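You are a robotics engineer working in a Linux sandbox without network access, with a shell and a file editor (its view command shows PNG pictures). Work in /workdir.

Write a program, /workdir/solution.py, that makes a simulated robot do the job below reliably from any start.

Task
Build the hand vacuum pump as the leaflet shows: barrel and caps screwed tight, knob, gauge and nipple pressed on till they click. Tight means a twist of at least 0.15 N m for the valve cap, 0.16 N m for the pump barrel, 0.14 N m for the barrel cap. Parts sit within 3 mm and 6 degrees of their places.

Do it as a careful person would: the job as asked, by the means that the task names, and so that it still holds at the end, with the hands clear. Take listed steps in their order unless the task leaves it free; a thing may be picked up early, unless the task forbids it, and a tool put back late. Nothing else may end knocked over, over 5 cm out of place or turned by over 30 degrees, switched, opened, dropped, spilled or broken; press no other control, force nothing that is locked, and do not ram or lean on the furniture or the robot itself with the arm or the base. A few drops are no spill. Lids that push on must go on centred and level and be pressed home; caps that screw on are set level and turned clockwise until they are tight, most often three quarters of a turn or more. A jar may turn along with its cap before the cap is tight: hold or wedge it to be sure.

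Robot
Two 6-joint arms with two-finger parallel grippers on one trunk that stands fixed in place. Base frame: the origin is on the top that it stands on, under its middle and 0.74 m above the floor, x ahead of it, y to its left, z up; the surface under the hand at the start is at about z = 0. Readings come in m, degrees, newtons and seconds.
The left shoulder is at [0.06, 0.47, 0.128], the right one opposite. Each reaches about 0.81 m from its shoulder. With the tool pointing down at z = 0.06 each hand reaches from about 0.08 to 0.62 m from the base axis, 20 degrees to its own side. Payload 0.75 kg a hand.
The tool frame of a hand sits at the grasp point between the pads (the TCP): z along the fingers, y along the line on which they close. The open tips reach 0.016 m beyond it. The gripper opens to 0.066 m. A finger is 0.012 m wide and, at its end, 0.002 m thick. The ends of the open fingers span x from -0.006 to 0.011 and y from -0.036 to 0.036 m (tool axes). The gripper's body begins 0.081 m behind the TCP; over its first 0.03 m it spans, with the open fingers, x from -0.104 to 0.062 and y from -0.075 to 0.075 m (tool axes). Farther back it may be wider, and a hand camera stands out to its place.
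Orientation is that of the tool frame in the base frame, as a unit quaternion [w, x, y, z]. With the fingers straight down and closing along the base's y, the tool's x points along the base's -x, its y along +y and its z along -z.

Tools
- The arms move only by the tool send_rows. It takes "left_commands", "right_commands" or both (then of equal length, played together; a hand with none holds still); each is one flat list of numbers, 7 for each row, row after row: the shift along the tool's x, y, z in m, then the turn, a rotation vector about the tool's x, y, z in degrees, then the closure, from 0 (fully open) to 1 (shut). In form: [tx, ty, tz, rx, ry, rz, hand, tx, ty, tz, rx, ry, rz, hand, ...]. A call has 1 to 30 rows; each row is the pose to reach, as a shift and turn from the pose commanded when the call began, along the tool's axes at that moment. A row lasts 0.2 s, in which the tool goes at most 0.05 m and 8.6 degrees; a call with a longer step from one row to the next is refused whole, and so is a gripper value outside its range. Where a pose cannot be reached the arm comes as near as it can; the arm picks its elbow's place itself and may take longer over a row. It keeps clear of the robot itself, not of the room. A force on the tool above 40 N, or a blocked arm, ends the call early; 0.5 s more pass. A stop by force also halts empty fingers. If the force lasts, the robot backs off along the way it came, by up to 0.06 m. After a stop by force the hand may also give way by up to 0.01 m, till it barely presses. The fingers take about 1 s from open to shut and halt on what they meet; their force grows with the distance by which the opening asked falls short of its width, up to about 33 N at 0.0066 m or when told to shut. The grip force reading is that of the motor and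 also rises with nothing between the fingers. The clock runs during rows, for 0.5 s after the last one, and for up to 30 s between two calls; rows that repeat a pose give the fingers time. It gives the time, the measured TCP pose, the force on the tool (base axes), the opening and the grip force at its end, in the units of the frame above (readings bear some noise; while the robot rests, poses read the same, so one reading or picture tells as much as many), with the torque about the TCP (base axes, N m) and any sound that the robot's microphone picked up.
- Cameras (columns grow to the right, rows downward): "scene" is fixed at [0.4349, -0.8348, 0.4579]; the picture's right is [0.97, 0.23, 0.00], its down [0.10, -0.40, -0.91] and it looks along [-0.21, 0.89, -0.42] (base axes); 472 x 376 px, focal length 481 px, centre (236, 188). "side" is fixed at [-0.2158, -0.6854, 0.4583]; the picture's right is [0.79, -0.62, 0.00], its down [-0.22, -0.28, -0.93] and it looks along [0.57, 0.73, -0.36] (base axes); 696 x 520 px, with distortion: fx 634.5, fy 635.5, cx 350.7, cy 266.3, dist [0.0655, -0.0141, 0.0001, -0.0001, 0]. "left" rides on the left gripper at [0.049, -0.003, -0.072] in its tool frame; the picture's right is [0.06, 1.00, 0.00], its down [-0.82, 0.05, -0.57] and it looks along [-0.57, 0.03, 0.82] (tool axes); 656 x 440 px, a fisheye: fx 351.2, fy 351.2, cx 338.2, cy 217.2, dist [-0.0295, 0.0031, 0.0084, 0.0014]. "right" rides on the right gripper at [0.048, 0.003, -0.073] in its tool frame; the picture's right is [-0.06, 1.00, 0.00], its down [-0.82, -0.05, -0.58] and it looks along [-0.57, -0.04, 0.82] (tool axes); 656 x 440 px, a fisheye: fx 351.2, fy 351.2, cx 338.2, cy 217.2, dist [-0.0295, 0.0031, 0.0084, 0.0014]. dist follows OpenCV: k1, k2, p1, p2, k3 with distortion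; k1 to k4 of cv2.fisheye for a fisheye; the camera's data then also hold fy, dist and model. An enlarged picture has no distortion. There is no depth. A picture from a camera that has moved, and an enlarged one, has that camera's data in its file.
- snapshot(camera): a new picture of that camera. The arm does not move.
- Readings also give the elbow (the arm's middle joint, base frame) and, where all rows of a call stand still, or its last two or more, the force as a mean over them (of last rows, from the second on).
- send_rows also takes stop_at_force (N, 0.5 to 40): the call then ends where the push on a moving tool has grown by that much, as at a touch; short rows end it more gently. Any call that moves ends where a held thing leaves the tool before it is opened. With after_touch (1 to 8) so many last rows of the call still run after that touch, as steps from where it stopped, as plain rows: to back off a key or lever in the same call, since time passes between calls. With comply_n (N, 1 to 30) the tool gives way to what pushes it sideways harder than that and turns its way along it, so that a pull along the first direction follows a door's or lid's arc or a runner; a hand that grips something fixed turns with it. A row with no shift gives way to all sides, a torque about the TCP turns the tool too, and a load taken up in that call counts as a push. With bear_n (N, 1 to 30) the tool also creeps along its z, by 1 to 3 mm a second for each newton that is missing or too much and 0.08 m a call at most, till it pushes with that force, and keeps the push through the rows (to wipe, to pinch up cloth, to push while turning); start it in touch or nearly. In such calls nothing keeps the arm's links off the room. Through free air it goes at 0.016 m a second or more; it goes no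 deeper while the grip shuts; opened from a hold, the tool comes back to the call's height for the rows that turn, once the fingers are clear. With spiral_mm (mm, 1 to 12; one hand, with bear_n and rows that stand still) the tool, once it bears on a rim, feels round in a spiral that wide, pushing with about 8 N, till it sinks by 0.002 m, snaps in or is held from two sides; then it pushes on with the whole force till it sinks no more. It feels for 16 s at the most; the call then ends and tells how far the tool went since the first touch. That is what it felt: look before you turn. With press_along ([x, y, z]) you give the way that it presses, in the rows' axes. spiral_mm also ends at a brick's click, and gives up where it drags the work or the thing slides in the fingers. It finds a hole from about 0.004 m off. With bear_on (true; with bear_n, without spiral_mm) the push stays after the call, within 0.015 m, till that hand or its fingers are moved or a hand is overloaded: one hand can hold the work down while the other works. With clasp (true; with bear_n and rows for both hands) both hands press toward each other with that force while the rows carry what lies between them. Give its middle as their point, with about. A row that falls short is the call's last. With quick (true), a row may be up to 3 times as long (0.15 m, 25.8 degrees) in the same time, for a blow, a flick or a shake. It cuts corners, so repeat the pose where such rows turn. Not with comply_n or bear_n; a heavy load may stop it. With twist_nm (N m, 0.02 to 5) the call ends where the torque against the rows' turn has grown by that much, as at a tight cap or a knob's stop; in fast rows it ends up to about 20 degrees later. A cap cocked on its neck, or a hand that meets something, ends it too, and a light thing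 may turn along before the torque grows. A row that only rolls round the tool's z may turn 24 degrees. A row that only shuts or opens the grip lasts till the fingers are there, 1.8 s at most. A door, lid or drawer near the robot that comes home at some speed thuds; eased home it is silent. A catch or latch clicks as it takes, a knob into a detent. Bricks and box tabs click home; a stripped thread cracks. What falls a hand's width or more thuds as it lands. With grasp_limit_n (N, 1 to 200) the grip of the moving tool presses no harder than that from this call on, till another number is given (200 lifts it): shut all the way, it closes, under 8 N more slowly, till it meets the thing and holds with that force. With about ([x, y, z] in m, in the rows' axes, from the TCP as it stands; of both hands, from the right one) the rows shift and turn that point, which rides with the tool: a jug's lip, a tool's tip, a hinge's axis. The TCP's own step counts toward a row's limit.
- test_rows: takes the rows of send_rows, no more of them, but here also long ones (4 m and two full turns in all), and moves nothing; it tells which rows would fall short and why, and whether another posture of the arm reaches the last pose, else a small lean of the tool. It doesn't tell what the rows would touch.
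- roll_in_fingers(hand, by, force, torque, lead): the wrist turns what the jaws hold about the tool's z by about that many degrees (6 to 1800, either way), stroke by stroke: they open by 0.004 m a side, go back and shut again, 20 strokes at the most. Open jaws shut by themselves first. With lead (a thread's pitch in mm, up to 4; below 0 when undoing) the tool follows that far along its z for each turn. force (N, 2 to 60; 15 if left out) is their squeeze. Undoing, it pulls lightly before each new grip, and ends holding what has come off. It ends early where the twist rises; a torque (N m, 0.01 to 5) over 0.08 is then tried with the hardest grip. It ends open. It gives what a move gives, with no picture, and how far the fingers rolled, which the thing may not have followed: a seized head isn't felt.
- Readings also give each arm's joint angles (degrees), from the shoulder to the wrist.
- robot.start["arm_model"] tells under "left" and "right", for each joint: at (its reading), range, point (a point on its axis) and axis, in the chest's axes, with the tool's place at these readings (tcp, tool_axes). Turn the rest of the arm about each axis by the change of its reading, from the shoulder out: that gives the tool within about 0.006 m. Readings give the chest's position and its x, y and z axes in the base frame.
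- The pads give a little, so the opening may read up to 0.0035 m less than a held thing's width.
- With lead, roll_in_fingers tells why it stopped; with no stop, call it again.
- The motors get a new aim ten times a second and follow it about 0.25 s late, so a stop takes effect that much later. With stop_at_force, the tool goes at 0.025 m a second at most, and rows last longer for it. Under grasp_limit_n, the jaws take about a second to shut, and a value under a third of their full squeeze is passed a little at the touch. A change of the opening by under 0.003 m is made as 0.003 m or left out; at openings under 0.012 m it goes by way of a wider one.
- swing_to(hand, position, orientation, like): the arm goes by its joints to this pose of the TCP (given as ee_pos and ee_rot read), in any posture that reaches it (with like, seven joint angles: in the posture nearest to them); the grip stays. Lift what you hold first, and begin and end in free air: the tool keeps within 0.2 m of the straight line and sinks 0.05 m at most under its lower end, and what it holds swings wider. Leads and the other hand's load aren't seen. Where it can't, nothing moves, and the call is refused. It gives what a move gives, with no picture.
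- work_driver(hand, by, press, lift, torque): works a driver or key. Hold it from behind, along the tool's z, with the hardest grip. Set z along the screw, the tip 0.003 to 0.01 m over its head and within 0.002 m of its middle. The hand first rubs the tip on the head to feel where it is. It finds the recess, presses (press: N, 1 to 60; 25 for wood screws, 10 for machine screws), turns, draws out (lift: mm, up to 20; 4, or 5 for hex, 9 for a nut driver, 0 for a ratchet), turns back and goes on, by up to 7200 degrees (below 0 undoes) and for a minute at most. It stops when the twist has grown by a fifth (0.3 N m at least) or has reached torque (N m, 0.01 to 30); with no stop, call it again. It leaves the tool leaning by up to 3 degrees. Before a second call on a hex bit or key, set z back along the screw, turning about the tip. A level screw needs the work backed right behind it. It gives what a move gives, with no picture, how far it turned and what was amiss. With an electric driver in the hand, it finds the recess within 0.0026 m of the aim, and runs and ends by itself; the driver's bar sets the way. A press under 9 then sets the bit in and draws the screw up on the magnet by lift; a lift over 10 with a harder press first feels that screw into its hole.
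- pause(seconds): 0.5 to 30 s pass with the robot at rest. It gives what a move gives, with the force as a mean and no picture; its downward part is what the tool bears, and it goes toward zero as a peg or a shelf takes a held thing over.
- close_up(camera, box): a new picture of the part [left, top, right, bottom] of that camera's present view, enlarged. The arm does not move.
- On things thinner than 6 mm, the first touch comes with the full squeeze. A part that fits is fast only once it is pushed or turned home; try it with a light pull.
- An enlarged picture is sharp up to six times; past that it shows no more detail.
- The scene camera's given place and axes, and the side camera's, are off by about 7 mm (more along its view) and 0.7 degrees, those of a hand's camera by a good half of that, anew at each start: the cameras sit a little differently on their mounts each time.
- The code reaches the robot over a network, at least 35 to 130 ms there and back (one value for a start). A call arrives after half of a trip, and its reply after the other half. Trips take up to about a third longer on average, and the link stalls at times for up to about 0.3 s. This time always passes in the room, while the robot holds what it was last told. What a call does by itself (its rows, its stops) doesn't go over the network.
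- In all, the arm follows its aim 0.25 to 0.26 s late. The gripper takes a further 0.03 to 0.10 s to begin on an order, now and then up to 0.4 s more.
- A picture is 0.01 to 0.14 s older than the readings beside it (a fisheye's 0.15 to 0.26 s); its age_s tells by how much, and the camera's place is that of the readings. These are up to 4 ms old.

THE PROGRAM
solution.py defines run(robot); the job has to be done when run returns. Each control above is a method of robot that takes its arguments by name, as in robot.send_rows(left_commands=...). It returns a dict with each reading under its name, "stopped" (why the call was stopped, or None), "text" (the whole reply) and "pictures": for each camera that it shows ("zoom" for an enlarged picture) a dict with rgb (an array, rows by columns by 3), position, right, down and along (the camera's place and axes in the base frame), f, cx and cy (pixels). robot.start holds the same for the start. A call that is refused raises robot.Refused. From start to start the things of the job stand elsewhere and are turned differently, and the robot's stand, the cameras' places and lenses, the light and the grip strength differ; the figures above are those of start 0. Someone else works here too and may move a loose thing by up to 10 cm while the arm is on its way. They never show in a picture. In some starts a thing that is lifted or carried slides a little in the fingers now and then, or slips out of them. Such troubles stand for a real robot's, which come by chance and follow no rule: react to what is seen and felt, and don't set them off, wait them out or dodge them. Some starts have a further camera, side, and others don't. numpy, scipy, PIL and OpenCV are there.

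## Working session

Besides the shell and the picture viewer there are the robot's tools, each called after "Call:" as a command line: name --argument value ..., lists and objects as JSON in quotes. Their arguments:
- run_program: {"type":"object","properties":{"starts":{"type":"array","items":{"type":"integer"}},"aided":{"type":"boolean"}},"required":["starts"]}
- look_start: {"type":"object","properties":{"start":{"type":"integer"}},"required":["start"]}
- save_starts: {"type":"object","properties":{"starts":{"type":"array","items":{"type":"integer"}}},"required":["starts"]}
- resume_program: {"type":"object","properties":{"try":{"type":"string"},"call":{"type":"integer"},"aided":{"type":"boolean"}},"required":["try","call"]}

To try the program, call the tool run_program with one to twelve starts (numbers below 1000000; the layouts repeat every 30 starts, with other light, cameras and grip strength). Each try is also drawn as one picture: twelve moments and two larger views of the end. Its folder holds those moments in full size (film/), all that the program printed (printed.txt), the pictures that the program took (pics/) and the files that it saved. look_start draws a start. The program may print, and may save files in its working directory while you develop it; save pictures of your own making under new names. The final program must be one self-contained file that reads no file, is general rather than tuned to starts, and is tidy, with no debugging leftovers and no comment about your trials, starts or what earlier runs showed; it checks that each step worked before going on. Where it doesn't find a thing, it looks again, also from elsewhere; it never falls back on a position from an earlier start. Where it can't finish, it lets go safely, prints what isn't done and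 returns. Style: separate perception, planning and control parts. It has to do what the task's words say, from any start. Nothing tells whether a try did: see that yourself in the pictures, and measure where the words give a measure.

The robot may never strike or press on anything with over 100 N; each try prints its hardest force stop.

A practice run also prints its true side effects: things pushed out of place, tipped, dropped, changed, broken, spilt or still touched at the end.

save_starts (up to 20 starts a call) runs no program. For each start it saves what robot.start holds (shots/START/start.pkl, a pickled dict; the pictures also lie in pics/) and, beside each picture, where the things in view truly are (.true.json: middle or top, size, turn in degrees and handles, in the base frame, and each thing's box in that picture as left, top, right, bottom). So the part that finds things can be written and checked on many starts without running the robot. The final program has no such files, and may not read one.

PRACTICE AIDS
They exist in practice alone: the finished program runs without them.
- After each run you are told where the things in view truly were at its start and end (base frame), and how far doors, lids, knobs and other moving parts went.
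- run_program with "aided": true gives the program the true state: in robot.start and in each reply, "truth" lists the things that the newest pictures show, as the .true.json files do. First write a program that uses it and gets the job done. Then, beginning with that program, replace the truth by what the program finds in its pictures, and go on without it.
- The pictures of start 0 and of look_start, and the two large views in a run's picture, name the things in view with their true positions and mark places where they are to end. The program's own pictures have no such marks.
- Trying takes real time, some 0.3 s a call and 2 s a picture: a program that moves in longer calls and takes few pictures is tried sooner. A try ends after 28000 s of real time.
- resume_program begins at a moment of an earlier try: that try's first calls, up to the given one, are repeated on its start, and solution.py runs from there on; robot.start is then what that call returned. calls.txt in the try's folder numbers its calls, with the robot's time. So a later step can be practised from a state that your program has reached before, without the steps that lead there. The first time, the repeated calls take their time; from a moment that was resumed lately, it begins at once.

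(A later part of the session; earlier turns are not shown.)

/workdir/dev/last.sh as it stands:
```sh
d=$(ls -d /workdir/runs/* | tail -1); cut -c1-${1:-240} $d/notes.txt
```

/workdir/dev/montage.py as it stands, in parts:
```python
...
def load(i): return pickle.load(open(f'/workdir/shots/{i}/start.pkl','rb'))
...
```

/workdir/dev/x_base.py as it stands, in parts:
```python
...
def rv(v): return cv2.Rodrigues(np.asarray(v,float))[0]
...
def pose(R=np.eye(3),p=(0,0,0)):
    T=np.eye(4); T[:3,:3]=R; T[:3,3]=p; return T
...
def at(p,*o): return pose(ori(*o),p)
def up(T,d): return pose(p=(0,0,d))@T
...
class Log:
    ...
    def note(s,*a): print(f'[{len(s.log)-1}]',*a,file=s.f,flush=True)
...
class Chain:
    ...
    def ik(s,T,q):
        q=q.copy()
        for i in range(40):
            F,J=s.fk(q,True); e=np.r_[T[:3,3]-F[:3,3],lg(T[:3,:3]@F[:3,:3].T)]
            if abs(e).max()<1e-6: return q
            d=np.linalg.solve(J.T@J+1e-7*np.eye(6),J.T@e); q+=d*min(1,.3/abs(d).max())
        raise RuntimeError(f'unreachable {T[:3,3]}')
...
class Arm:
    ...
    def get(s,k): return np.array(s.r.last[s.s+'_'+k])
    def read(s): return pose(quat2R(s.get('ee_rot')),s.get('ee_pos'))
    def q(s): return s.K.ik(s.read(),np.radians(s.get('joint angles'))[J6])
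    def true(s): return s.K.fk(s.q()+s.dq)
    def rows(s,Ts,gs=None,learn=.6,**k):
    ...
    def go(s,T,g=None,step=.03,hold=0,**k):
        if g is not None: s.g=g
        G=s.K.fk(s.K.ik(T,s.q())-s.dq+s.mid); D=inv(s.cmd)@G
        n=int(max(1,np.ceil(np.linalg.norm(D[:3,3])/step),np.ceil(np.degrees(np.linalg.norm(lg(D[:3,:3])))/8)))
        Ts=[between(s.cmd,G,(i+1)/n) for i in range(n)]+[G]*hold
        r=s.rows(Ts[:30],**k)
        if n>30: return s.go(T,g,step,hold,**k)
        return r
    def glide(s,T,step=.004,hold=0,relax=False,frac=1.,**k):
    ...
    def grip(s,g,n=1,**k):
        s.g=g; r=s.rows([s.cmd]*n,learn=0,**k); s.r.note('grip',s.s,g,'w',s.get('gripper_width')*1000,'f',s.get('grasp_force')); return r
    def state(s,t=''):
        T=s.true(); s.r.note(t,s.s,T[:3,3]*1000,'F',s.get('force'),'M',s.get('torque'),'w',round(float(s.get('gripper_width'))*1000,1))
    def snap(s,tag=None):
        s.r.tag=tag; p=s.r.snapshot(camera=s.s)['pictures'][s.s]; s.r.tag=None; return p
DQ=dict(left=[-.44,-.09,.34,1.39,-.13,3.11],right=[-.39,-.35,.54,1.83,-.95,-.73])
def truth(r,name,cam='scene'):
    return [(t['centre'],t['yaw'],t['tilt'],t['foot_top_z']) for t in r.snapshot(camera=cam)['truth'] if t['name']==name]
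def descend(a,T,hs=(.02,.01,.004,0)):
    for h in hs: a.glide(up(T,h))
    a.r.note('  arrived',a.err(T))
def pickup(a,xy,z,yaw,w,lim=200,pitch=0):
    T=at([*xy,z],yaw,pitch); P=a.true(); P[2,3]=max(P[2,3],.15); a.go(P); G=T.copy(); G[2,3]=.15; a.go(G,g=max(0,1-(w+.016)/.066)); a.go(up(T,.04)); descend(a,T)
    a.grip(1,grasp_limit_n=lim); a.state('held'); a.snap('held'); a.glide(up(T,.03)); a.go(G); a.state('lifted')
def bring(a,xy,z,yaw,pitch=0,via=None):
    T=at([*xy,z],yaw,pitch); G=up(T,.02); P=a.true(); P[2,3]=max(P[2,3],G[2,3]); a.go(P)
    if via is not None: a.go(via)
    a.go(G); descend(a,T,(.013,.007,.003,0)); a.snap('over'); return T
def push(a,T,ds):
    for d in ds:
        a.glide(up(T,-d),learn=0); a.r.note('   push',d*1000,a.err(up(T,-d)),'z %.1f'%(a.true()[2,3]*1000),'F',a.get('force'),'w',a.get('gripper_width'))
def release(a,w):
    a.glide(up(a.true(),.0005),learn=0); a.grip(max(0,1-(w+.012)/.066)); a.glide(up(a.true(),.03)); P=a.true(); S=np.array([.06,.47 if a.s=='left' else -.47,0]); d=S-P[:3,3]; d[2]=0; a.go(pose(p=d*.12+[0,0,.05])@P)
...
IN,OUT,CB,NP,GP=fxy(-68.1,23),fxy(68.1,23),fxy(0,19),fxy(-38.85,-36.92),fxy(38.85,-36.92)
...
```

```bash
sh /workdir/dev/last.sh 500 | tail -n +14
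```

```text
[37]   arrived [ 0.80 -0.28  0.27 -0.15 -0.19  0.12]
[38] grip left 1 w 13.5 f 33.1
[38] held left [ 443.90  211.53   36.77] F [-1.80  2.00  3.50] M [ 0.03  0.00  0.09] w 13.5
[41] lifted left [ 441.54  213.13  141.62] F [-0.20  0.30 -4.10] M [ 0.08 -0.06 -0.04] w 13.5
[42] [([0.441, 0.215, 0.122], -91.0, 2, [0.109, 0.136])]
[48]   arrived [-1.29  0.85  2.29  0.27  0.35  0.12]
[50] [([0.413, 0.011, 0.05], -91.0, 1, [0.037, 0.063])]
[51]    push 8.0 [ 0.99 -0.81  5.46 -0.32 -0.40 -0.20] z 63.6 F [ 12.90 -17.00   1.20] w 0.0135
[52]    push 16.0 [-0.46 -1.16  1.48 -0.63 -0.26  0.03] z 51.6 F [-7.90  9.50 -4.70] w 0.0135
[53]    push 20.0 [ 0.05 -1.17  8.48 -0.68 -0.36 -0.13] z 54.6 F [-12.30  14.30  -1.60] w 0.0135
[54] [([0.414, 0.009, 0.034], -91.0, 1, [0.021, 0.048])]
[56] grip left 0.5909090909090909 w 27.599999999999998 f 0.1
[59] [([0.414, 0.009, 0.031], -85.0, 0, [0.018, 0.044])]
[66]   arrived [-0.20 -0.08  0.28 -0.06  0.01 -0.05]
[67] grip left 1 w 30.3 f 33.1
[67] held left [ 355.49  309.35   34.17] F [ 0.90 -0.30  3.10] M [-0.25 -0.06 -0.01] w 30.3
[70] lifted left [ 351.64  312.38  143.47] F [-1.00 -0.20 -5.70] M [-0.08 -0.01  0.07] w 30.3
[71] [([0.326, 0.462, 0.015], -173.0, 0, [0.0, 0.029]), ([0.352, 0.313, 0.128], -90.0, 1, [0.113, 0.143])]
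[77]   arrived [-0.39  0.11 -0.58 -0.08  0.20 -0.02]
[79]    push 4.0 [ 0.82 -0.05 -0.71  0.15 -0.15 -0.01] z 71.7 F [ 0.90 -0.20  2.90] w 0.0303
[80]    push 8.0 [ 1.03  0.07 -1.69  0.04 -0.11  0.01] z 66.7 F [ 1.60 -1.90  3.30] w 0.0303
[81]    push 12.0 [ 0.63  0.69 -0.79  0.15 -0.16  0.18] z 63.6 F [ 1.70 -2.10  3.20] w 0.0303
[82]    push 16.0 [ 0.93  0.39  1.91  0.15 -0.16  0.18] z 62.3 F [ 3.20 -4.70  9.70] w 0.0303
[83]    push 20.0 [ 0.94  0.19  5.91  0.05 -0.12  0.03] z 62.3 F [ 0.60 -1.40 11.60] w 0.0303
[84]    push 24.0 [ 2.06 -1.39  9.30 -0.39 -0.55  0.04] z 61.7 F [  1.40   0.40  13.50] w 0.0303
[85] [([0.326, 0.462, 0.015], -173.0, 0, [0.0, 0.029]), ([0.282, 0.025, 0.046], -91.0, 4, [0.03, 0.062])]
[85] before roll left [ 281.57   24.04   61.70] F [  1.40   0.40  13.50] M [ 0.18  0.28  0.02] w 30.3
[86] roll_in_fingers >> fingers rolled: 226.0 | strokes: 6 | stopped: the arm has no room for the strokes
[86] rolled left [ 278.94   24.26   54.39] F [ 1.60 -0.60  1.50] M [-0.14  0.36  0.03] w 30.3
[87] [([0.326, 0.462, 0.015], -173.0, 0, [0.0, 0.029]), ([0.279, 0.025, 0.038], 47.0, 0, [0.024, 0.053])]
[89] grip left 0.33333333333333337 w 44.1 f 0.1
[93] send_rows >> left hand out of reach, approached as far as the arm can: row 1 (row 1: joint 6 at its end (1 is at the shoulder); short by 0.023 m and 9.0 degrees)
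[94] send_rows >> left hand out of reach, approached as far as the arm can: row 1 (row 1: joint 6 at its end (1 is at the shoulder); short by 0.02 m and 7.0 degrees)
[94] Traceback (most recent call last):
  File "solution.py", line 129, in run
    try: main(L)
         ~~~~^^^
  File "solution.py", line 146, in main
    pickup(l,(.326,.462),.0294-.014+.016,-20,.032); r.note(truth(r,name,'left'))
    ~~~~~~^^^^^^^^^^^^^^^^^^^^^^^^^^^^^^^^^^^^^^^^
  File "solution.py", line 113, in pickup
    T=at([*xy,z],yaw,pitch); P=a.true(); P[2,3]=max(P[2,3],.15); a.go(P); G=T.copy(); G[2,3]=.15; a.go(G,g=max(0,1-(w+.016)/.066)); a.go(up(T,.04)); descend(a,T)
                                                                                                                                                     ~~~~~~~^^^^^
  File "solution.py", line 110, in descend
    for h in hs: a.glide(up(T,h))
                 ~~~~~~~^^^^^^^^^
  File "solution.py", line 92, in glide
    r=s.rows([s.K.fk(c) for c in C],**k); s.last_sg=sg[-1]; s.qerr=s.q()+s.dq-qs[-1]
  File "solution.py", line 70, in rows
    r=s.r.send_rows(**{s.s+'_commands':[float(x) for x in out]},**k); s.cmd=Ts[-1]
  File "solution.py", line 30, in g
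    t=time.time(); r=f(**k); o=s.strip(r); o['real']=time.time()-t; s.log.append((n,k,o,s.tag))
                     ~^^^^^
           ~~~~~~~~~~~~^^
Refused: row 1 steps farther than a row can; nothing moved
```

```bash
cd /workdir; python - <<'E'
import pickle
L=pickle.load(open('runs/015_start10/log.pkl','rb'))
for i in list(range(48,55))+list(range(84,90)):
    r=L[i][2]
    if 'left_ee_pos' in r: print(i,L[i][0],r['time_s'],r['left_joint angles'],r['left_ee_pos'],r['left_gripper_width'],r['left_torque'],r['stopped'])
print(L[86][2]['text'])
E
ls runs/015_start10/pics | grep png | tr '\n' ' '; cat dev/montage.py
```

```text
48 send_rows 52.8 [52.9, 56.5, 0.0, 28.7, -1.3, 95.2, 4.4] [0.414, 0.0095, 0.0693] 0.0135 [0.08, -0.02, 0.09] None
51 send_rows 54.0 [52.9, 56.1, 0.0, 30.5, -1.5, 92.9, 4.0] [0.4163, 0.0078, 0.0645] 0.0135 [0.08, 0.01, 0.0] None
52 send_rows 55.4 [52.9, 55.2, 0.0, 34.4, -1.3, 89.6, 4.4] [0.4149, 0.0074, 0.0525] 0.0135 [-0.3, -0.13, -0.11] None
53 send_rows 56.4 [52.9, 55.2, 0.0, 33.8, -1.3, 90.1, 4.1] [0.4154, 0.0074, 0.0555] 0.0135 [-0.01, 0.07, 0.09] None
84 send_rows 88.1 [64.1, 32.2, 0.0, 74.9, -1.7, 72.3, 15.6] [0.2828, 0.0233, 0.0627] 0.0303 [0.18, 0.28, 0.02] None
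86 roll_in_fingers 128.4 [64.6, 33.0, 0.0, 74.8, -2.1, 72.4, -175.4] [0.2802, 0.0235, 0.0554] 0.0303 [-0.14, 0.36, 0.03] the arm has no room for the strokes
88 send_rows 129.2 [64.6, 33.0, 0.0, 74.9, -2.2, 72.4, -175.4] [0.2802, 0.0235, 0.0554] 0.0303 [-0.09, 0.47, 0.0] None
89 send_rows 130.2 [64.6, 33.0, 0.0, 74.9, -2.6, 72.2, -175.4] [0.2816, 0.0231, 0.0555] 0.0441 [0.05, 0.08, -0.01] None
time_s: 128.4
left_ee_pos: [0.2802, 0.0235, 0.0554]
left_ee_rot: [-0.016, 0.863, -0.504, 0.007]
left_force: [1.6, -0.6, 1.5]
left_torque: [-0.14, 0.36, 0.03]
left_gripper_width: 0.0303
left_grasp_force: 22.4
left_joint angles: [64.6, 33.0, 0.0, 74.8, -2.1, 72.4, -175.4]
left_elbow: [0.152, 0.2771, 0.3469]
right_ee_pos: [0.2512, -0.3058, 0.2193]
right_ee_rot: [0.005, -0.256, 0.967, -0.013]
right_force: [0.2, 0.1, 0.0]
right_torque: [0.01, -0.04, -0.02]
right_gripper_width: 0.066
right_grasp_force: 0.0
right_joint angles: [41.9, -20.1, 0.0, 112.2, -1.6, 88.0, 12.3]
right_elbow: [0.0252, -0.501, 0.4301]
chest position: [0.0001, 0.0, 0.1278]
chest axes: [[1.0, 0.0, 0.0], [0.0, 1.0, 0.0], [0.0, 0.0, 1.0]]
fingers rolled: 226.0
strokes: 6
stopped: the arm has no room for the strokes
000_left.png 000_right.png 000_scene.png 000_side.png 012_left.png 016_left.png 024_left.png 025_left.png 030_left.png 036_left.png 046_left.png 050_left.png 058_left.png 059_left.png 064_left.png 070_left.png 080_left.png 084_left.png 092_left.png 100_left.png 103_left.png import pickle, numpy as np, cv2, sys
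def load(i): return pickle.load(open(f'/workdir/shots/{i}/start.pkl','rb'))
for cam in ['scene','left','right','side']:
  for part in range(2):
    ims=[]
    for i in range(part*15,part*15+15):
        d=load(i)
        im=d['pictures'][cam]['rgb'] if cam in d['pictures'] else np.zeros((10,10,3),np.uint8)
        im=cv2.resize(im,(480,int(480*0.72)),interpolation=cv2.INTER_AREA).copy()
        cv2.putText(im,str(i),(5,25),0,0.9,(0,255,255),2)
        ims.append(im)
    ims.append(ims[0]*0)
    m=np.vstack([np.hstack(ims[r*4:r*4+4]) for r in range(4)])
    cv2.imwrite(f'dev/img/m_{cam}{part}.png',m[:,:,::-1])
for i in range(30):
    d=load(i)
    print(i,[(c,p['rgb'].shape[:2],np.round(p['position'],2).tolist(),p['f']) for c,p in d['pictures'].items() if c in('scene','side')], d['left_ee_pos'],d['right_ee_pos'], d['pictures']['left']['rgb'].shape, d['pictures']['left']['f'], d['arm_model']['left']['point'][1])
```

```bash
cd /workdir; cat >> dev/x_base.py <<'E'
def spin(a,deg,per=6,dz=0,**k):
    n=int(np.ceil(abs(deg)/per)); Ts=[a.cmd@pose(rv([0,0,np.radians(deg)*(i+1)/n]),[0,0,dz*(i+1)/n]) for i in range(n)]
    return a.rows(Ts,learn=0,**k)
def turnlog(a,deg,steps,lead=0.,**k):
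    for i in range(steps):
        spin(a,deg,dz=lead*deg/360,**k); T=a.true()
        a.r.note('  turn',a.get('joint angles')[6],'lag %.2f'%np.degrees(a.K.ik(a.cmd,a.q())[5]-a.q()[5]),T[:3,3]*1000,'F',a.get('force'),'M',a.get('torque'),a.get('gripper_width'))
def rewind(a,w,deg):
    a.grip(max(0,1-(w+.012)/.066)); spin(a,-deg,20); a.grip(1)
E
cat > dev/x5.py <<'E'
def main(r):
    a=Arm(r,'right',DQ['right']); l=Arm(r,'left',DQ['left'])
    a.go(at([.25,-.3,.22],30))
    for name,xy,port in(('inlet valve',(.355,.213),IN),):
        pickup(l,xy,.004+.0256-.009+.016,-45,.015)
        T=bring(l,port,.0315+.002+.0256-.009+.016,-45)
        push(l,T,(.008,.016,.02)); release(l,.015)
    name='valve cap'
    pickup(l,(.356,.309),.004+.0294-.014+.016,-45,.032); r.note(truth(r,name,'left'))
    T=bring(l,IN,.045+.0294-.014+.016,80)
    push(l,T,(.008,.014,.018)); r.note(truth(r,name,'left'))
    for k in range(3):
        for j in range(4):
            turnlog(l,15,5,.003); r.note([t for t in truth(r,name,'left') if t[0][1]<.1])
        rewind(l,.032,300)
E
cat dev/x_base.py dev/x5.py > solution.py
```

```text
(no output)
```

Call:
run_program --starts '[10]' --aided true

```text
start 10: the program ran to its end; ended at 144 s after 130 calls; force stops 0; side effects: pump cap1 is still touched; picture: runs/016_start10/film.png
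truly, at the start (base frame, m): pump foot middle [0.344, -0.006, 0.018], turned -7.0 degrees; air filter middle [0.267, 0.214, 0.017], turned -91.0 degrees; inlet valve middle [0.355, 0.213, 0.017], turned -91.0 degrees; outlet valve middle [0.443, 0.212, 0.017], turned -91.0 degrees; piston spring middle [0.27, -0.182, 0.025], turned -90.0 degrees; piston middle [0.446, -0.182, 0.041], turned -90.0 degrees; valve cap middle [0.326, 0.462, 0.015], turned -173.0 degrees; valve cap middle [0.356, 0.309, 0.019], turned -91.0 degrees; pump barrel middle [0.446, -0.278, 0.049], turned -90.0 degrees; barrel cap middle [0.358, -0.278, 0.014], turned -90.0 degrees; pump knob middle [0.358, -0.182, 0.021], turned -90.0 degrees; vacuum gauge middle [0.27, -0.278, 0.019], turned -90.0 degrees; hose nipple middle [0.444, 0.308, 0.021], turned -91.0 degrees; pump barrel tray middle [0.37, -0.23, 0.006], turned -90.0 degrees; pump valve tray middle [0.368, 0.261, 0.006], turned -91.0 degrees; hand pump leaflet middle [0.627, 0.31, 0.133], turned -90.0 degrees
truly, at the end (base frame, m): pump foot middle [0.344, -0.006, 0.018], turned -7.0 degrees; air filter middle [0.267, 0.214, 0.017], turned -91.0 degrees; inlet valve middle [0.279, 0.025, 0.031], turned -92.0 degrees; outlet valve middle [0.443, 0.212, 0.017], turned -91.0 degrees; piston spring middle [0.27, -0.182, 0.025], turned -90.0 degrees; piston middle [0.446, -0.182, 0.041], turned -90.0 degrees; valve cap middle [0.326, 0.462, 0.015], turned -173.0 degrees; valve cap middle [0.279, 0.025, 0.036], turned -144.0 degrees; pump barrel middle [0.446, -0.278, 0.049], turned -90.0 degrees; barrel cap middle [0.358, -0.278, 0.014], turned -90.0 degrees; pump knob middle [0.358, -0.182, 0.021], turned -90.0 degrees; vacuum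 gauge middle [0.27, -0.278, 0.019], turned -90.0 degrees; hose nipple middle [0.444, 0.308, 0.021], turned -91.0 degrees; pump valve tray middle [0.368, 0.261, 0.006], turned -91.0 degrees; pump barrel tray middle [0.37, -0.23, 0.006], turned -90.0 degrees; dishcloth middle [0.322, -0.571, 0.018], its own corners [[0.313, -0.483, 0.003], [0.255, -0.606, 0.001], [0.365, -0.666, 0.001], [0.408, -0.457, 0.001]], 29% lying open
```

```bash
sh /workdir/dev/last.sh 200 | tail -n +14
```

```text
[38] [([0.326, 0.462, 0.015], -173.0, 0, [0.0, 0.029]), ([0.354, 0.31, 0.128], -91.0, 1, [0.113, 0.143])]
[44]   arrived [-0.89 -0.29  0.12 -0.20  0.17 -0.06]
[46]    push 8.0 [ 0.50  1.15  1.20  0.27 -0.05  0.12] z 69.6 F [-1.20  1.00  1.90] w 0.0303
[47]    push 14.0 [ 0.32  1.19  1.01 -0.07 -0.18  0.15] z 63.4 F [ 0.90 -1.20  3.90] w 0.0303
[48]    push 18.0 [-0.26 -0.40  2.91 -0.15 -0.26 -0.00] z 61.3 F [-2.90  7.40  2.70] w 0.0303
[49] [([0.326, 0.462, 0.015], -173.0, 0, [0.0, 0.029]), ([0.28, 0.025, 0.046], 35.0, 1, [0.031, 0.061])]
[50]   turn 125.9 lag -0.63 [ 278.76   24.53   58.63] F [-4.40 11.20 -0.50] M [-0.03 -0.09  0.06] 0.0303
[51]   turn 110.7 lag -0.52 [ 278.66   24.44   57.73] F [-0.10  1.70  1.90] M [ 0.17  0.09  0.08] 0.0303
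[52]   turn 95.7 lag -0.34 [ 278.66   24.24   57.33] F [-0.40  2.10  0.50] M [ 0.10 -0.02  0.07] 0.0303
[53]   turn 80.7 lag -0.38 [ 278.57   24.34   57.54] F [-0.60  2.10  1.10] M [ 0.14  0.04  0.12] 0.0303
[54]   turn 65.8 lag -0.43 [ 278.36   24.63   57.64] F [-4.20  7.80 -0.20] M [ 0.12 -0.02  0.09] 0.0303
[55] [([0.279, 0.025, 0.042], -40.0, 0, [0.027, 0.056])]
[56]   turn 50.8 lag -0.42 [ 278.56   24.23   57.54] F [-1.30  1.60  1.50] M [ 0.15  0.04  0.08] 0.0303
[57]   turn 35.7 lag -0.36 [ 278.35   24.73   57.54] F [-4.60  8.80 -0.50] M [ 0.09 -0.01  0.07] 0.0303
[58]   turn 20.8 lag -0.44 [ 278.56   24.24   57.43] F [-1.50  0.60  1.50] M [ 0.17  0.09  0.09] 0.0303
[59]   turn 5.5 lag -0.13 [ 278.87   24.14   56.73] F [-2.00  2.40  0.80] M [-0.01 -0.07  0.10] 0.0303
[60]   turn -9.3 lag -0.32 [ 278.97   24.34   56.43] F [-0.70  1.40  0.70] M [ 0.13  0.04  0.10] 0.0303
[61] [([0.279, 0.025, 0.041], -116.0, 1, [0.026, 0.056])]
[62]   turn -24.4 lag -0.24 [ 278.87   24.44   56.23] F [ 3.40 -4.40  2.50] M [ 0.17  0.09  0.11] 0.0303
[63]   turn -39.5 lag -0.19 [ 278.87   24.44   56.13] F [ 2.70 -4.20  2.00] M [ 0.14  0.06  0.10] 0.0303
[64]   turn -54.5 lag -0.12 [ 278.77   24.54   56.03] F [-1.00  2.10  0.00] M [ 0.11  0.00  0.13] 0.0303
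[65]   turn -69.4 lag -0.28 [ 278.77   24.53   55.84] F [ 1.20 -2.50 -0.10] M [ 0.09  0.04  0.12] 0.0303
[66]   turn -84.5 lag -0.11 [ 278.77   24.54   55.74] F [ 1.20 -4.00 -0.20] M [ 0.14  0.01  0.06] 0.0303
[67] [([0.279, 0.025, 0.04], 169.0, 1, [0.025, 0.055])]
[68]   turn -99.4 lag -0.28 [ 278.67   24.44   55.54] F [-0.80  4.10  0.30] M [-0.04 -0.01  0.09] 0.0303
[69]   turn -114.3 lag -0.38 [ 278.67   24.43   55.44] F [ 1.90 -3.90  1.10] M [ 0.14  0.05  0.05] 0.0303
[70]   turn -129.4 lag -0.10 [ 278.56   24.53   55.34] F [ 2.00 -3.10  1.20] M [ 0.06  0.01  0.10] 0.0303
[71]   turn -144.3 lag -0.33 [ 278.76   24.84   54.54] F [ 1.80 -4.20  2.10] M [ 0.22  0.12  0.14] 0.0303
[72]   turn -159.3 lag -0.24 [ 278.76   24.84   54.44] F [-0.20  3.30  0.20] M [ 0.13  0.07  0.13] 0.0303
[73] [([0.279, 0.025, 0.039], 95.0, 0, [0.024, 0.053])]
[74] grip left 0.33333333333333337 w 44.1 f 0.1
[76] grip left 1 w 30.3 f 33.5
[77]   turn 125.9 lag -0.50 [ 278.17   23.54   55.45] F [ 2.40 -5.40  3.70] M [ 0.22  0.22  0.08] 0.0303
[78]   turn 110.3 lag -0.01 [ 277.87   23.74   55.35] F [ 1.00 -2.00  0.90] M [ 0.05  0.03  0.11] 0.0303
[79]   turn 95.5 lag -0.07 [ 277.67   24.04   55.35] F [ 0.00 -1.60  1.60] M [-0.03 -0.01  0.07] 0.0303
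[80]   turn 80.7 lag -0.35 [ 277.46   24.44   55.25] F [-4.00  6.30  0.10] M [-0.10 -0.07  0.11] 0.0303
[81]   turn 65.4 lag -0.04 [ 277.36   24.74   55.25] F [-4.50 10.00  0.00] M [-0.29 -0.20  0.10] 0.0303
[82] [([0.279, 0.025, 0.039], 20.0, 0, [0.024, 0.053])]
[83]   turn 50.7 lag -0.24 [ 277.45   25.13   55.16] F [-4.80  9.60  0.30] M [-0.23 -0.12  0.10] 0.0303
[84]   turn 35.5 lag -0.22 [ 277.55   25.53   55.05] F [ 1.50 -3.40  7.60] M [ 0.27  0.20  0.14] 0.0303
[85]   turn 20.8 lag -0.50 [ 277.75   25.63   55.15] F [-2.30  4.30  3.40] M [-0.04 -0.02  0.11] 0.0303
[86]   turn 5.7 lag -0.33 [ 278.05   25.83   55.05] F [ 1.50 -2.20  4.80] M [ 0.26  0.11  0.13] 0.0303
[87]   turn -9.3 lag -0.35 [ 278.04   26.24   55.03] F [-0.30  2.70  4.00] M [ 0.23  0.20  0.16] 0.0303
[88] [([0.279, 0.025, 0.038], -55.0, 0, [0.024, 0.053])]
[89]   turn -24.3 lag -0.34 [ 278.44   26.34   54.93] F [-0.70  0.80  3.30] M [ 0.21  0.21  0.12] 0.0303
[90]   turn -39.2 lag -0.48 [ 279.04   26.24   54.72] F [-0.10  2.80  4.10] M [ 0.27  0.17  0.12] 0.0303
[91]   turn -54.1 lag -0.54 [ 279.45   26.05   54.62] F [-1.40  6.30  1.20] M [ 0.11  0.11  0.15] 0.0303
[92]   turn -69.0 lag -0.67 [ 279.75   25.85   54.61] F [-2.00  7.80  0.50] M [ 0.08  0.05  0.16] 0.0303
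[93]   turn -84.0 lag -0.69 [ 279.95   25.65   54.61] F [ 1.30  1.10  1.30] M [ 0.20  0.14  0.11] 0.0303
[94] [([0.279, 0.025, 0.038], -130.0, 0, [0.023, 0.052])]
[95]   turn -98.8 lag -0.82 [ 280.15   25.35   54.51] F [ 1.50 -1.00  2.80] M [ 0.24  0.15  0.12] 0.0303
[96]   turn -114.2 lag -0.45 [ 280.26   25.05   54.42] F [ 0.90  1.00  1.70] M [ 0.24  0.09  0.10] 0.0303
[97]   turn -129.1 lag -0.52 [ 280.26   24.75   54.42] F [ 0.10  1.30  2.20] M [ 0.36  0.06  0.15] 0.0303
[98]   turn -144.0 lag -0.66 [ 280.17   24.26   54.31] F [-1.30  2.40  1.60] M [ 0.22  0.04  0.10] 0.0303
[99]   turn -159.1 lag -0.46 [ 279.97   23.95   54.33] F [-2.60  6.70 -0.10] M [ 0.00 -0.05  0.10] 0.0303
[100] [([0.279, 0.025, 0.038], 155.0, 0, [0.023, 0.052])]
[101] grip left 0.33333333333333337 w 44.1 f 0.1
[103] grip left 1 w 30.3 f 33.5
[104]   turn 125.9 lag -0.66 [ 278.96   24.95   52.84] F [-0.80  1.10  1.00] M [ 0.10  0.06  0.13] 0.0303
[105]   turn 110.9 lag -0.63 [ 278.96   24.95   52.74] F [ 2.70 -4.60  3.90] M [ 0.17  0.11  0.09] 0.0303
[106]   turn 95.8 lag -0.44 [ 278.96   24.96   52.73] F [-0.40  1.50  2.00] M [ 0.13  0.04  0.09] 0.0303
[107]   turn 80.7 lag -0.37 [ 278.97   24.95   52.64] F [-1.40  3.50 -1.20] M [ 0.00 -0.06  0.09] 0.0303
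[108]   turn 65.7 lag -0.25 [ 278.97   24.95   52.55] F [-0.60  3.70 -0.40] M [ 0.01  0.04  0.13] 0.0303
[109] [([0.279, 0.025, 0.037], 81.0, 0, [0.023, 0.052])]
[110]   turn 50.9 lag -0.59 [ 278.97   24.86   52.53] F [-0.80  2.40  1.40] M [ 0.10  0.04  0.15] 0.0303
[111]   turn 35.7 lag -0.37 [ 278.97   24.86   52.44] F [-0.10  1.90  2.20] M [ 0.16  0.01  0.11] 0.0303
[112]   turn 20.4 lag -0.07 [ 278.97   24.85   52.44] F [-1.80  3.20  1.10] M [ 0.04 -0.05  0.08] 0.0303
[113]   turn 5.7 lag -0.37 [ 278.97   24.85   52.34] F [-0.80  2.60  1.10] M [ 0.09  0.02  0.14] 0.0303
[114]   turn -9.3 lag -0.41 [ 278.97   24.56   52.14] F [-0.10  1.80  0.80] M [ 0.11  0.03  0.10] 0.0303
[115] [([0.279, 0.025, 0.037], 6.0, 0, [0.023, 0.052])]
[116]   turn -24.5 lag -0.22 [ 278.88   24.55   52.15] F [-1.00  3.00  0.30] M [ 0.06 -0.03  0.12] 0.0303
[117]   turn -39.4 lag -0.33 [ 278.87   24.55   52.04] F [ 1.80 -3.40  2.20] M [ 0.15  0.05  0.12] 0.0303
[118]   turn -54.2 lag -0.45 [ 278.87   24.55   52.04] F [ 0.40  2.50  0.10] M [-0.03  0.00  0.13] 0.0303
[119]   turn -69.2 lag -0.43 [ 278.87   24.55   51.94] F [-0.40  3.20 -0.40] M [-0.02  0.00  0.10] 0.0303
[120]   turn -84.2 lag -0.39 [ 278.87   24.55   51.84] F [ 2.00 -4.00  2.40] M [ 0.28  0.10  0.09] 0.0303
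[121] [([0.279, 0.025, 0.037], -69.0, 0, [0.022, 0.051])]
[122]   turn -99.4 lag -0.20 [ 278.87   24.64   51.85] F [-0.30  2.60  1.10] M [ 0.06 -0.02  0.07] 0.0303
[123]   turn -114.3 lag -0.42 [ 278.87   24.65   51.74] F [ 0.00  2.50  2.20] M [ 0.09 -0.02  0.11] 0.0303
[124]   turn -129.4 lag -0.23 [ 278.87   24.65   51.65] F [-0.60  1.50  1.70] M [ 0.08 -0.01  0.15] 0.0303
[125]   turn -144.2 lag -0.43 [ 278.86   24.65   51.64] F [ 2.80 -4.70  4.00] M [ 0.25  0.10  0.12] 0.0303
[126]   turn -159.2 lag -0.45 [ 278.66   24.95   51.55] F [-0.80  1.60  1.40] M [ 0.08  0.06  0.14] 0.0303
[127] [([0.279, 0.025, 0.036], -144.0, 0, [0.022, 0.051])]
[128] grip left 0.33333333333333337 w 44.1 f 0.1
[130] grip left 1 w 30.0 f 33.0
```

```bash
cd /workdir; cat >> dev/x_base.py <<'E'
def screw(a,w,name,lead=.002,strokes=6,tw=.12,span=300,after=8):
    sg=1 if a.s=='left' else -1
    for k in range(strokes):
        room=sg*a.get('joint angles')[6]+160
        r=spin(a,room,12,dz=lead*room/360,twist_nm=tw)
        a.r.note('stroke',round(room),'->',a.get('joint angles')[6],a.true()[:3,3]*1000,'F',a.get('force'),'M',a.get('torque'),truth(a.r,name,a.s))
        if r['stopped']:
            turnlog(a,3,after); a.r.note(truth(a.r,name,a.s)); break
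        rewind(a,w,span)
E
cat > dev/x5.py <<'E'
def main(r):
    a=Arm(r,'right',DQ['right']); l=Arm(r,'left',DQ['left'])
    a.go(at([.25,-.3,.22],30))
    for name,xy,port in(('inlet valve',(.355,.213),IN),):
        pickup(l,xy,.004+.0256-.009+.016,-45,.015)
        T=bring(l,port,.0315+.002+.0256-.009+.016,-45)
        push(l,T,(.008,.016,.02)); release(l,.015)
    name='valve cap'
    pickup(l,(.356,.309),.004+.0294-.014+.016,-45,.032)
    T=bring(l,IN,.045+.0294-.014+.016,80)
    push(l,T,(.008,.014,.018))
    screw(l,.032,name,after=14); l.grip(.33); spin(l,-(20-l.get('joint angles')[6]),20); release(l,.032)
    name='air filter'
    pickup(l,(.267,.214),.004+.0258-.012+.016,-45,.024,12); r.note(truth(r,name,'left'))
    T=bring(l,CB,.036+.0258-.012+.016,-45)
    push(l,T,(.004,.008,.012,.016,.02)); r.note(truth(r,name,'left')); release(l,.024); r.note(truth(r,name,'left'))
    l.go(at([.25,.3,.22],-30))
    name='piston spring'
    pickup(a,(.27,-.182),.004+.042-.02+.016,45,.031,12); r.note(truth(r,name,'right'))
    T=bring(a,CB,.047+.042-.02+.016,55)
    push(a,T,(.004,.008,.012,.016)); r.note(truth(r,name,'right')); release(a,.031); r.note(truth(r,name,'right'))
    name='pump barrel'
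    pickup(a,(.446,-.278),.004+.09-.04+.016,25,.043); r.note(truth(r,name,'right'))
    T=bring(a,CB,.08+.09-.04+.016,55); T=T@pose(rv([0,0,np.radians(-150)])); a.go(T); descend(a,T,(0,0))
    push(a,T,(.008,.016,.024,.032,.04,.044,.048,.052)); r.note(truth(r,name,'right'))
    screw(a,.043,name,after=6); a.grip(.2); spin(a,-a.get('joint angles')[6],20); a.glide(up(a.true(),.03)); release(a,.043)
E
cat dev/x_base.py dev/x5.py > solution.py
```

```text
(no output)
```

Call:
run_program --starts '[10]' --aided true

```text
start 10: the program ran to its end; ended at 218 s after 163 calls; force stops 0; side effects: pump barrel is still touched; picture: runs/017_start10/film.png
truly, at the start (base frame, m): pump foot middle [0.344, -0.006, 0.018], turned -7.0 degrees; air filter middle [0.267, 0.214, 0.017], turned -91.0 degrees; inlet valve middle [0.355, 0.213, 0.017], turned -91.0 degrees; outlet valve middle [0.443, 0.212, 0.017], turned -91.0 degrees; piston spring middle [0.27, -0.182, 0.025], turned -90.0 degrees; piston middle [0.446, -0.182, 0.041], turned -90.0 degrees; valve cap middle [0.326, 0.462, 0.015], turned -173.0 degrees; valve cap middle [0.356, 0.309, 0.019], turned -91.0 degrees; pump barrel middle [0.446, -0.278, 0.049], turned -90.0 degrees; barrel cap middle [0.358, -0.278, 0.014], turned -90.0 degrees; pump knob middle [0.358, -0.182, 0.021], turned -90.0 degrees; vacuum gauge middle [0.27, -0.278, 0.019], turned -90.0 degrees; hose nipple middle [0.444, 0.308, 0.021], turned -91.0 degrees; pump barrel tray middle [0.37, -0.23, 0.006], turned -90.0 degrees; pump valve tray middle [0.368, 0.261, 0.006], turned -91.0 degrees; hand pump leaflet middle [0.627, 0.31, 0.133], turned -90.0 degrees
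truly, at the end (base frame, m): pump foot middle [0.344, -0.005, 0.018], turned -8.0 degrees; air filter middle [0.345, 0.016, 0.04], turned -89.0 degrees; inlet valve middle [0.28, 0.027, 0.031], turned -92.0 degrees; outlet valve middle [0.443, 0.212, 0.017], turned -91.0 degrees; piston spring middle [0.299, -0.225, 0.02], turned -137.0 degrees; piston middle [0.446, -0.182, 0.041], turned -90.0 degrees; valve cap middle [0.326, 0.462, 0.015], turned -173.0 degrees; valve cap middle [0.28, 0.027, 0.034], turned 69.0 degrees; pump barrel middle [0.444, -0.281, 0.139], turned -89.0 degrees; barrel cap middle [0.358, -0.278, 0.014], turned -90.0 degrees; pump knob middle [0.358, -0.182, 0.021], turned -90.0 degrees; vacuum gauge middle [0.27, -0.278, 0.019], turned -90.0 degrees; hose nipple middle [0.444, 0.308, 0.021], turned -91.0 degrees; pump barrel tray middle [0.37, -0.23, 0.006], turned -90.0 degrees; pump valve tray middle [0.368, 0.261, 0.006], turned -91.0 degrees; dishcloth middle [0.322, -0.571, 0.018], its own corners [[0.313, -0.483, 0.003], [0.255, -0.606, 0.001], [0.365, -0.666, 0.001], [0.408, -0.457, 0.001]], 29% lying open
```

```bash
sh /workdir/dev/last.sh 250 | tail -n +17 | sed 's/(\[0.326, 0.462, 0.015\], -173.0, 0, \[0.0, 0.029\]), //'
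```

```text
[47]    push 18.0 [-0.74 -0.60  1.24 -0.62 -0.05  0.01] z 59.6 F [-1.60  1.90  2.60] w 0.0303
[49] stroke 300 -> -159.6 [ 279.88   24.73   54.66] F [ 2.20 -5.40  0.60] M [ 0.04 -0.06  0.06] [([0.28, 0.026, 0.039], 95.0, 0, [0.024, 0.053])]
[50] grip left 0.33333333333333337 w 44.1 f 0.0
[52] grip left 1 w 30.3 f 32.9
[54] stroke 300 -> -159.3 [ 277.95   26.23   52.66] F [-0.70  0.10  2.00] M [ 0.07 -0.14  0.12] [([0.28, 0.026, 0.038], 155.0, 0, [0.023, 0.052])]
[55] grip left 0.33333333333333337 w 44.1 f 0.1
[57] grip left 1 w 30.3 f 33.6
[59] stroke 300 -> -158.7 [ 277.95   26.32   50.98] F [-2.70  4.40  1.10] M [-0.07  0.17  0.15] [([0.28, 0.026, 0.036], -144.0, 0, [0.022, 0.051])]
[60] grip left 0.33333333333333337 w 44.1 f 0.0
[62] grip left 1 w 30.0 f 33.8
[64] stroke 300 -> -159.3 [ 278.06   26.15   48.87] F [ 0.50 -1.80  1.70] M [ 0.08 -0.02  0.11] [([0.28, 0.026, 0.035], -84.0, 0, [0.021, 0.05])]
[65] grip left 0.33333333333333337 w 44.1 f 0.1
[67] grip left 1 w 30.3 f 32.4
[68] send_rows >> stopped in row 18 (left hand): the torque grew by the amount asked; the commanded pose is now the measured one
[68] STOP stopped in row 18 (left hand): the torque grew by the amount asked; the commanded pose is now the measured one
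[69] stroke 300 -> -49.3 [ 278.10   24.35   46.89] F [ 1.30 -1.40  1.50] M [ 0.01  0.17 -0.26] [([0.28, 0.027, 0.034], 85.0, 0, [0.02, 0.049])]
[70]   turn -50.7 lag -1.68 [ 278.01   24.25   46.89] F [ 0.80 -3.00  1.30] M [ 0.01 -0.15  0.30] 0.0303
[71]   turn -53.8 lag -1.45 [ 277.91   24.15   46.90] F [ 0.20 -2.20  2.10] M [ 0.04 -0.11  0.39] 0.0303
[72]   turn -56.5 lag -1.77 [ 277.71   24.14   46.91] F [-0.10 -2.40 -0.60] M [ 0.00 -0.09  0.43] 0.0303
[73]   turn -59.4 lag -1.81 [ 277.61   24.23   46.92] F [-2.90  4.20 -1.60] M [-0.17  0.04  0.47] 0.0303
[74]   turn -62.1 lag -2.28 [ 277.61   24.14   46.81] F [-2.30  3.00  1.30] M [-0.05 -0.02  0.53] 0.0303
[75]   turn -65.3 lag -2.10 [ 277.51   24.14   46.81] F [-2.20  2.70 -0.80] M [-0.06  0.04  0.55] 0.0303
[76]   turn -68.2 lag -2.08 [ 277.41   24.23   46.82] F [-2.40  2.90 -0.40] M [-0.06  0.05  0.53] 0.0306
[77]   turn -71.3 lag -2.09 [ 277.41   24.33   46.82] F [-2.70  2.60 -0.50] M [-0.11  0.02  0.56] 0.0306
[78]   turn -74.1 lag -2.15 [ 277.60   24.94   47.01] F [-2.60  4.20 -0.80] M [-0.06  0.08  0.53] 0.0309
[79]   turn -77.7 lag -1.55 [ 277.00   24.42   46.92] F [-0.80 -0.40  4.20] M [ 0.07 -0.05  0.41] 0.0309
[80]   turn -80.3 lag -2.04 [ 277.30   24.93   47.02] F [-4.80  8.90  0.40] M [-0.10  0.05  0.45] 0.0309
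[81]   turn -83.6 lag -1.65 [ 276.60   24.53   47.02] F [-0.80 -2.70  3.40] M [-0.06  0.03  0.37] 0.0309
[82]   turn -86.6 lag -1.69 [ 275.80   24.13   46.91] F [-0.20 -1.60  4.20] M [-0.02  0.06  0.32] 0.0309
[83]   turn -89.7 lag -1.61 [ 274.89   23.93   46.71] F [-3.10  3.70  2.80] M [-0.09  0.02  0.26] 0.0306
[84] [([0.28, 0.027, 0.034], 69.0, 0, [0.02, 0.049])]
[85] grip left 0.33 w 44.699999999999996 f 0.1
[88] grip left 0.33333333333333337 w 44.699999999999996 f 0.1
[97]   arrived [-0.46 -0.15 -0.81 -0.09  0.07 -0.03]
[98] grip left 1 w 22.5 f 9.9
[98] held left [ 265.84  214.65   32.30] F [-0.40 -1.20  2.20] M [ 0.01 -0.09 -0.04] w 22.5
[101] lifted left [ 265.71  216.59  142.46] F [ 0.80  1.80 -5.30] M [-0.08 -0.03 -0.05] w 22.5
[102] [([0.267, 0.216, 0.128], -90.0, 1, [0.115, 0.141])]
[108]   arrived [ 0.15  0.21  0.03  0.10  0.03  0.09]
[110]    push 4.0 [ 0.56 -0.77  0.24 -0.20 -0.09 -0.14] z 62.0 F [ 2.90 -3.80  5.80] w 0.0225
[111]    push 8.0 [ 0.36 -0.77  3.94 -0.20 -0.09 -0.14] z 61.7 F [-2.60  3.70  7.60] w 0.0225
[112]    push 12.0 [-0.64 -0.57  5.56 -0.21  0.16  0.12] z 59.4 F [ 1.40 -2.70 11.40] w 0.0228
[113]    push 16.0 [-0.64 -0.57  9.06 -0.21  0.16  0.13] z 58.9 F [-1.40 -0.20 12.50] w 0.0228
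[114]    push 20.0 [-1.75  0.65  8.36 -0.21  0.16  0.15] z 54.2 F [-1.60  0.50 13.40] w 0.0228
[115] [([0.346, 0.015, 0.043], -90.0, 18, [0.025, 0.06])]
[117] grip left 0.4545454545454545 w 35.7 f 0.0
[120] [([0.345, 0.016, 0.04], -89.0, 25, [0.021, 0.059])]
[128]   arrived [ 1.16  0.62  0.79  0.21  0.00  0.00]
[129] grip right 1 w 29.7 f 9.6
[129] held right [ 270.14 -182.10   41.17] F [ 1.20  0.20  3.80] M [-0.13  0.06  0.10] w 29.7
[132] send_rows >> stopped in row 3 (right hand): the held thing left the tool; the commanded pose is now the measured one
[132] STOP stopped in row 3 (right hand): the held thing left the tool; the commanded pose is now the measured one
[132] lifted right [ 270.26 -183.16  145.43] F [ 0.00 -0.50  1.10] M [-0.06  0.13 -0.04] w 0.0
[133] [([0.299, -0.225, 0.02], -137.0, 90, [0.0, 0.039])]
[139]   arrived [-0.80 -0.84 -0.15 -0.20 -0.10  0.01]
[141]    push 4.0 [-0.59 -1.33  0.68 -0.25  0.25  0.10] z 81.7 F [-1.50 -0.50  2.00] w 0.0
[142]    push 8.0 [ 0.62 -0.03  1.39 -0.04  0.10  0.09] z 78.4 F [ 1.00  0.30  3.40] w 0.0
[143]    push 12.0 [ 0.61 -0.34  4.48 -0.15  0.05 -0.02] z 77.5 F [  9.90  14.30   2.70] w 0.0
[144]    push 16.0 [ 0.30 -0.46  3.79  0.01 -0.00 -0.06] z 72.8 F [  7.20  13.30   2.10] w 0.0
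[145] [([0.299, -0.225, 0.02], -137.0, 90, [0.0, 0.039])]
[147] grip right 0.3484848484848486 w 43.5 f 0.0
[150] [([0.299, -0.225, 0.02], -137.0, 90, [0.0, 0.039])]
[157]   arrived [-0.30 -0.21 -0.36  0.00 -0.08 -0.20]
[158] grip right 1 w 40.800000000000004 f 32.8
[158] held right [ 445.60 -278.11   69.44] F [ 1.30  1.30  5.00] M [-0.09 -0.01  0.01] w 40.8
[161] lifted right [ 442.96 -278.93  142.53] F [-0.50  0.30 -6.50] M [ 0.11 -0.03 -0.06] w 40.8
[162] [([0.444, -0.281, 0.122], -89.0, 1, [0.077, 0.168])]
[163] Traceback (most recent call last):
  File "solution.py", line 129, in run
    try: main(L)
         ~~~~^^^
  File "solution.py", line 173, in main
    T=bring(a,CB,.08+.09-.04+.016,55); T=T@pose(rv([0,0,np.radians(-150)])); a.go(T); descend(a,T,(0,0))
  File "solution.py", line 118, in bring
    a.go(G); descend(a,T,(.013,.007,.003,0)); a.snap('over'); return T
    ~~~~^^^
  File "solution.py", line 79, in go
    G=s.K.fk(s.K.ik(T,s.q())-s.dq+s.mid); D=inv(s.cmd)@G
             ~~~~~~^^^^^^^^^
  File "solution.py", line 55, in ik
    raise RuntimeError(f'unreachable {T[:3,3]}')
RuntimeError: unreachable [ 0.35  0.01  0.17]
```

```bash
cd /workdir; cat >> dev/x_base.py <<'E'
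def spiral(a,n=8,mm=4,pitch=0):
    d=a.cmd[:3,:3].T@[0,0,-1]
    a.rows([a.cmd]*2,learn=0,bear_n=n,spiral_mm=mm,press_along=[float(x) for x in d]); a.state('spiral'); a.cmd=a.read()
E
cat > dev/x6.py <<'E'
def main(r):
    a=Arm(r,'right',DQ['right']); l=Arm(r,'left',DQ['left'])
    a.go(at([.25,-.3,.22],30))
    name='air filter'
    pickup(l,(.267,.214),.004+.0258-.012+.016,-45,.024); r.note(truth(r,name,'left'))
    T=bring(l,CB+[.003,0],.036+.0258-.012+.016,-45)
    push(l,T,(.004,)); r.note(truth(r,name,'left')); spiral(l); r.note(truth(r,name,'left')); release(l,.024); r.note(truth(r,name,'left'))
    l.go(at([.25,.3,.22],-30))
    name='piston spring'
    pickup(a,(.27,-.182),.004+.042-.012,45,.031,pitch=20); r.note(truth(r,name,'right'))
    T=bring(a,CB,.05+.042-.012,55,20)
    push(a,T,(.005,.010,.014,.018,.021)); r.note(truth(r,name,'right')); release(a,.031); r.note(truth(r,name,'right')); a.snap('spring')
    name='pump barrel'
    pickup(a,(.446,-.278),.004+.06,25,.043,pitch=20); r.note(truth(r,name,'right'))
    T=bring(a,CB,.08+.06,55,20)
    push(a,T,(.006,.012,.022,.032,.04,.044,.048,.052)); r.note(truth(r,name,'right')); spiral(a);  r.note(truth(r,name,'right'))
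    a.grip(0); a.glide(up(a.true(),.04)); r.note(truth(r,name,'right')); a.snap('barrel')
    a.go(at([*(CB+[-.02,-.04]),.135],55,5)); a.go(at([*CB,.11],55,0)); T=at([*CB,.085],55)@pose(rv([0,0,np.radians(-140)])); a.go(up(T,.02)); descend(a,T,(.01,0,0)); a.grip(1)
    screw(a,.043,name,after=2); a.grip(.1); spin(a,-a.get('joint angles')[6],20); a.glide(up(a.true(),.03)); a.go(at([*(CB+[-.02,-.04]),.14],55,10)); a.go(at([.3,-.15,.17],45,10))
E
cat dev/x_base.py dev/x6.py > solution.py
```

```text
(no output)
```

Call:
run_program --starts '[10]' --aided true

```text
start 10: the program ran to its end; ended at 172 s after 127 calls; force stops 0; side effects: none; picture: runs/018_start10/film.png
truly, at the start (base frame, m): pump foot middle [0.344, -0.006, 0.018], turned -7.0 degrees; air filter middle [0.267, 0.214, 0.017], turned -91.0 degrees; inlet valve middle [0.355, 0.213, 0.017], turned -91.0 degrees; outlet valve middle [0.443, 0.212, 0.017], turned -91.0 degrees; piston spring middle [0.27, -0.182, 0.025], turned -90.0 degrees; piston middle [0.446, -0.182, 0.041], turned -90.0 degrees; valve cap middle [0.326, 0.462, 0.015], turned -173.0 degrees; valve cap middle [0.356, 0.309, 0.019], turned -91.0 degrees; pump barrel middle [0.446, -0.278, 0.049], turned -90.0 degrees; barrel cap middle [0.358, -0.278, 0.014], turned -90.0 degrees; pump knob middle [0.358, -0.182, 0.021], turned -90.0 degrees; vacuum gauge middle [0.27, -0.278, 0.019], turned -90.0 degrees; hose nipple middle [0.444, 0.308, 0.021], turned -91.0 degrees; pump barrel tray middle [0.37, -0.23, 0.006], turned -90.0 degrees; pump valve tray middle [0.368, 0.261, 0.006], turned -91.0 degrees; hand pump leaflet middle [0.627, 0.31, 0.133], turned -90.0 degrees
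truly, at the end (base frame, m): pump foot middle [0.343, -0.007, 0.018], turned -7.0 degrees; air filter middle [0.346, 0.012, 0.037], turned -90.0 degrees; inlet valve middle [0.355, 0.213, 0.017], turned -91.0 degrees; outlet valve middle [0.443, 0.212, 0.017], turned -91.0 degrees; piston spring middle [0.347, 0.013, 0.055], turned -81.0 degrees; piston middle [0.446, -0.182, 0.041], turned -90.0 degrees; valve cap middle [0.326, 0.462, 0.015], turned -173.0 degrees; valve cap middle [0.356, 0.309, 0.019], turned -91.0 degrees; pump barrel middle [0.346, 0.012, 0.063], turned -63.0 degrees; barrel cap middle [0.358, -0.278, 0.014], turned -90.0 degrees; pump knob middle [0.358, -0.182, 0.021], turned -90.0 degrees; vacuum gauge middle [0.27, -0.278, 0.019], turned -90.0 degrees; hose nipple middle [0.444, 0.308, 0.021], turned -91.0 degrees; pump barrel tray middle [0.37, -0.23, 0.006], turned -90.0 degrees; pump valve tray middle [0.368, 0.261, 0.006], turned -91.0 degrees; hand pump leaflet middle [0.627, 0.31, 0.133], turned -90.0 degrees
```

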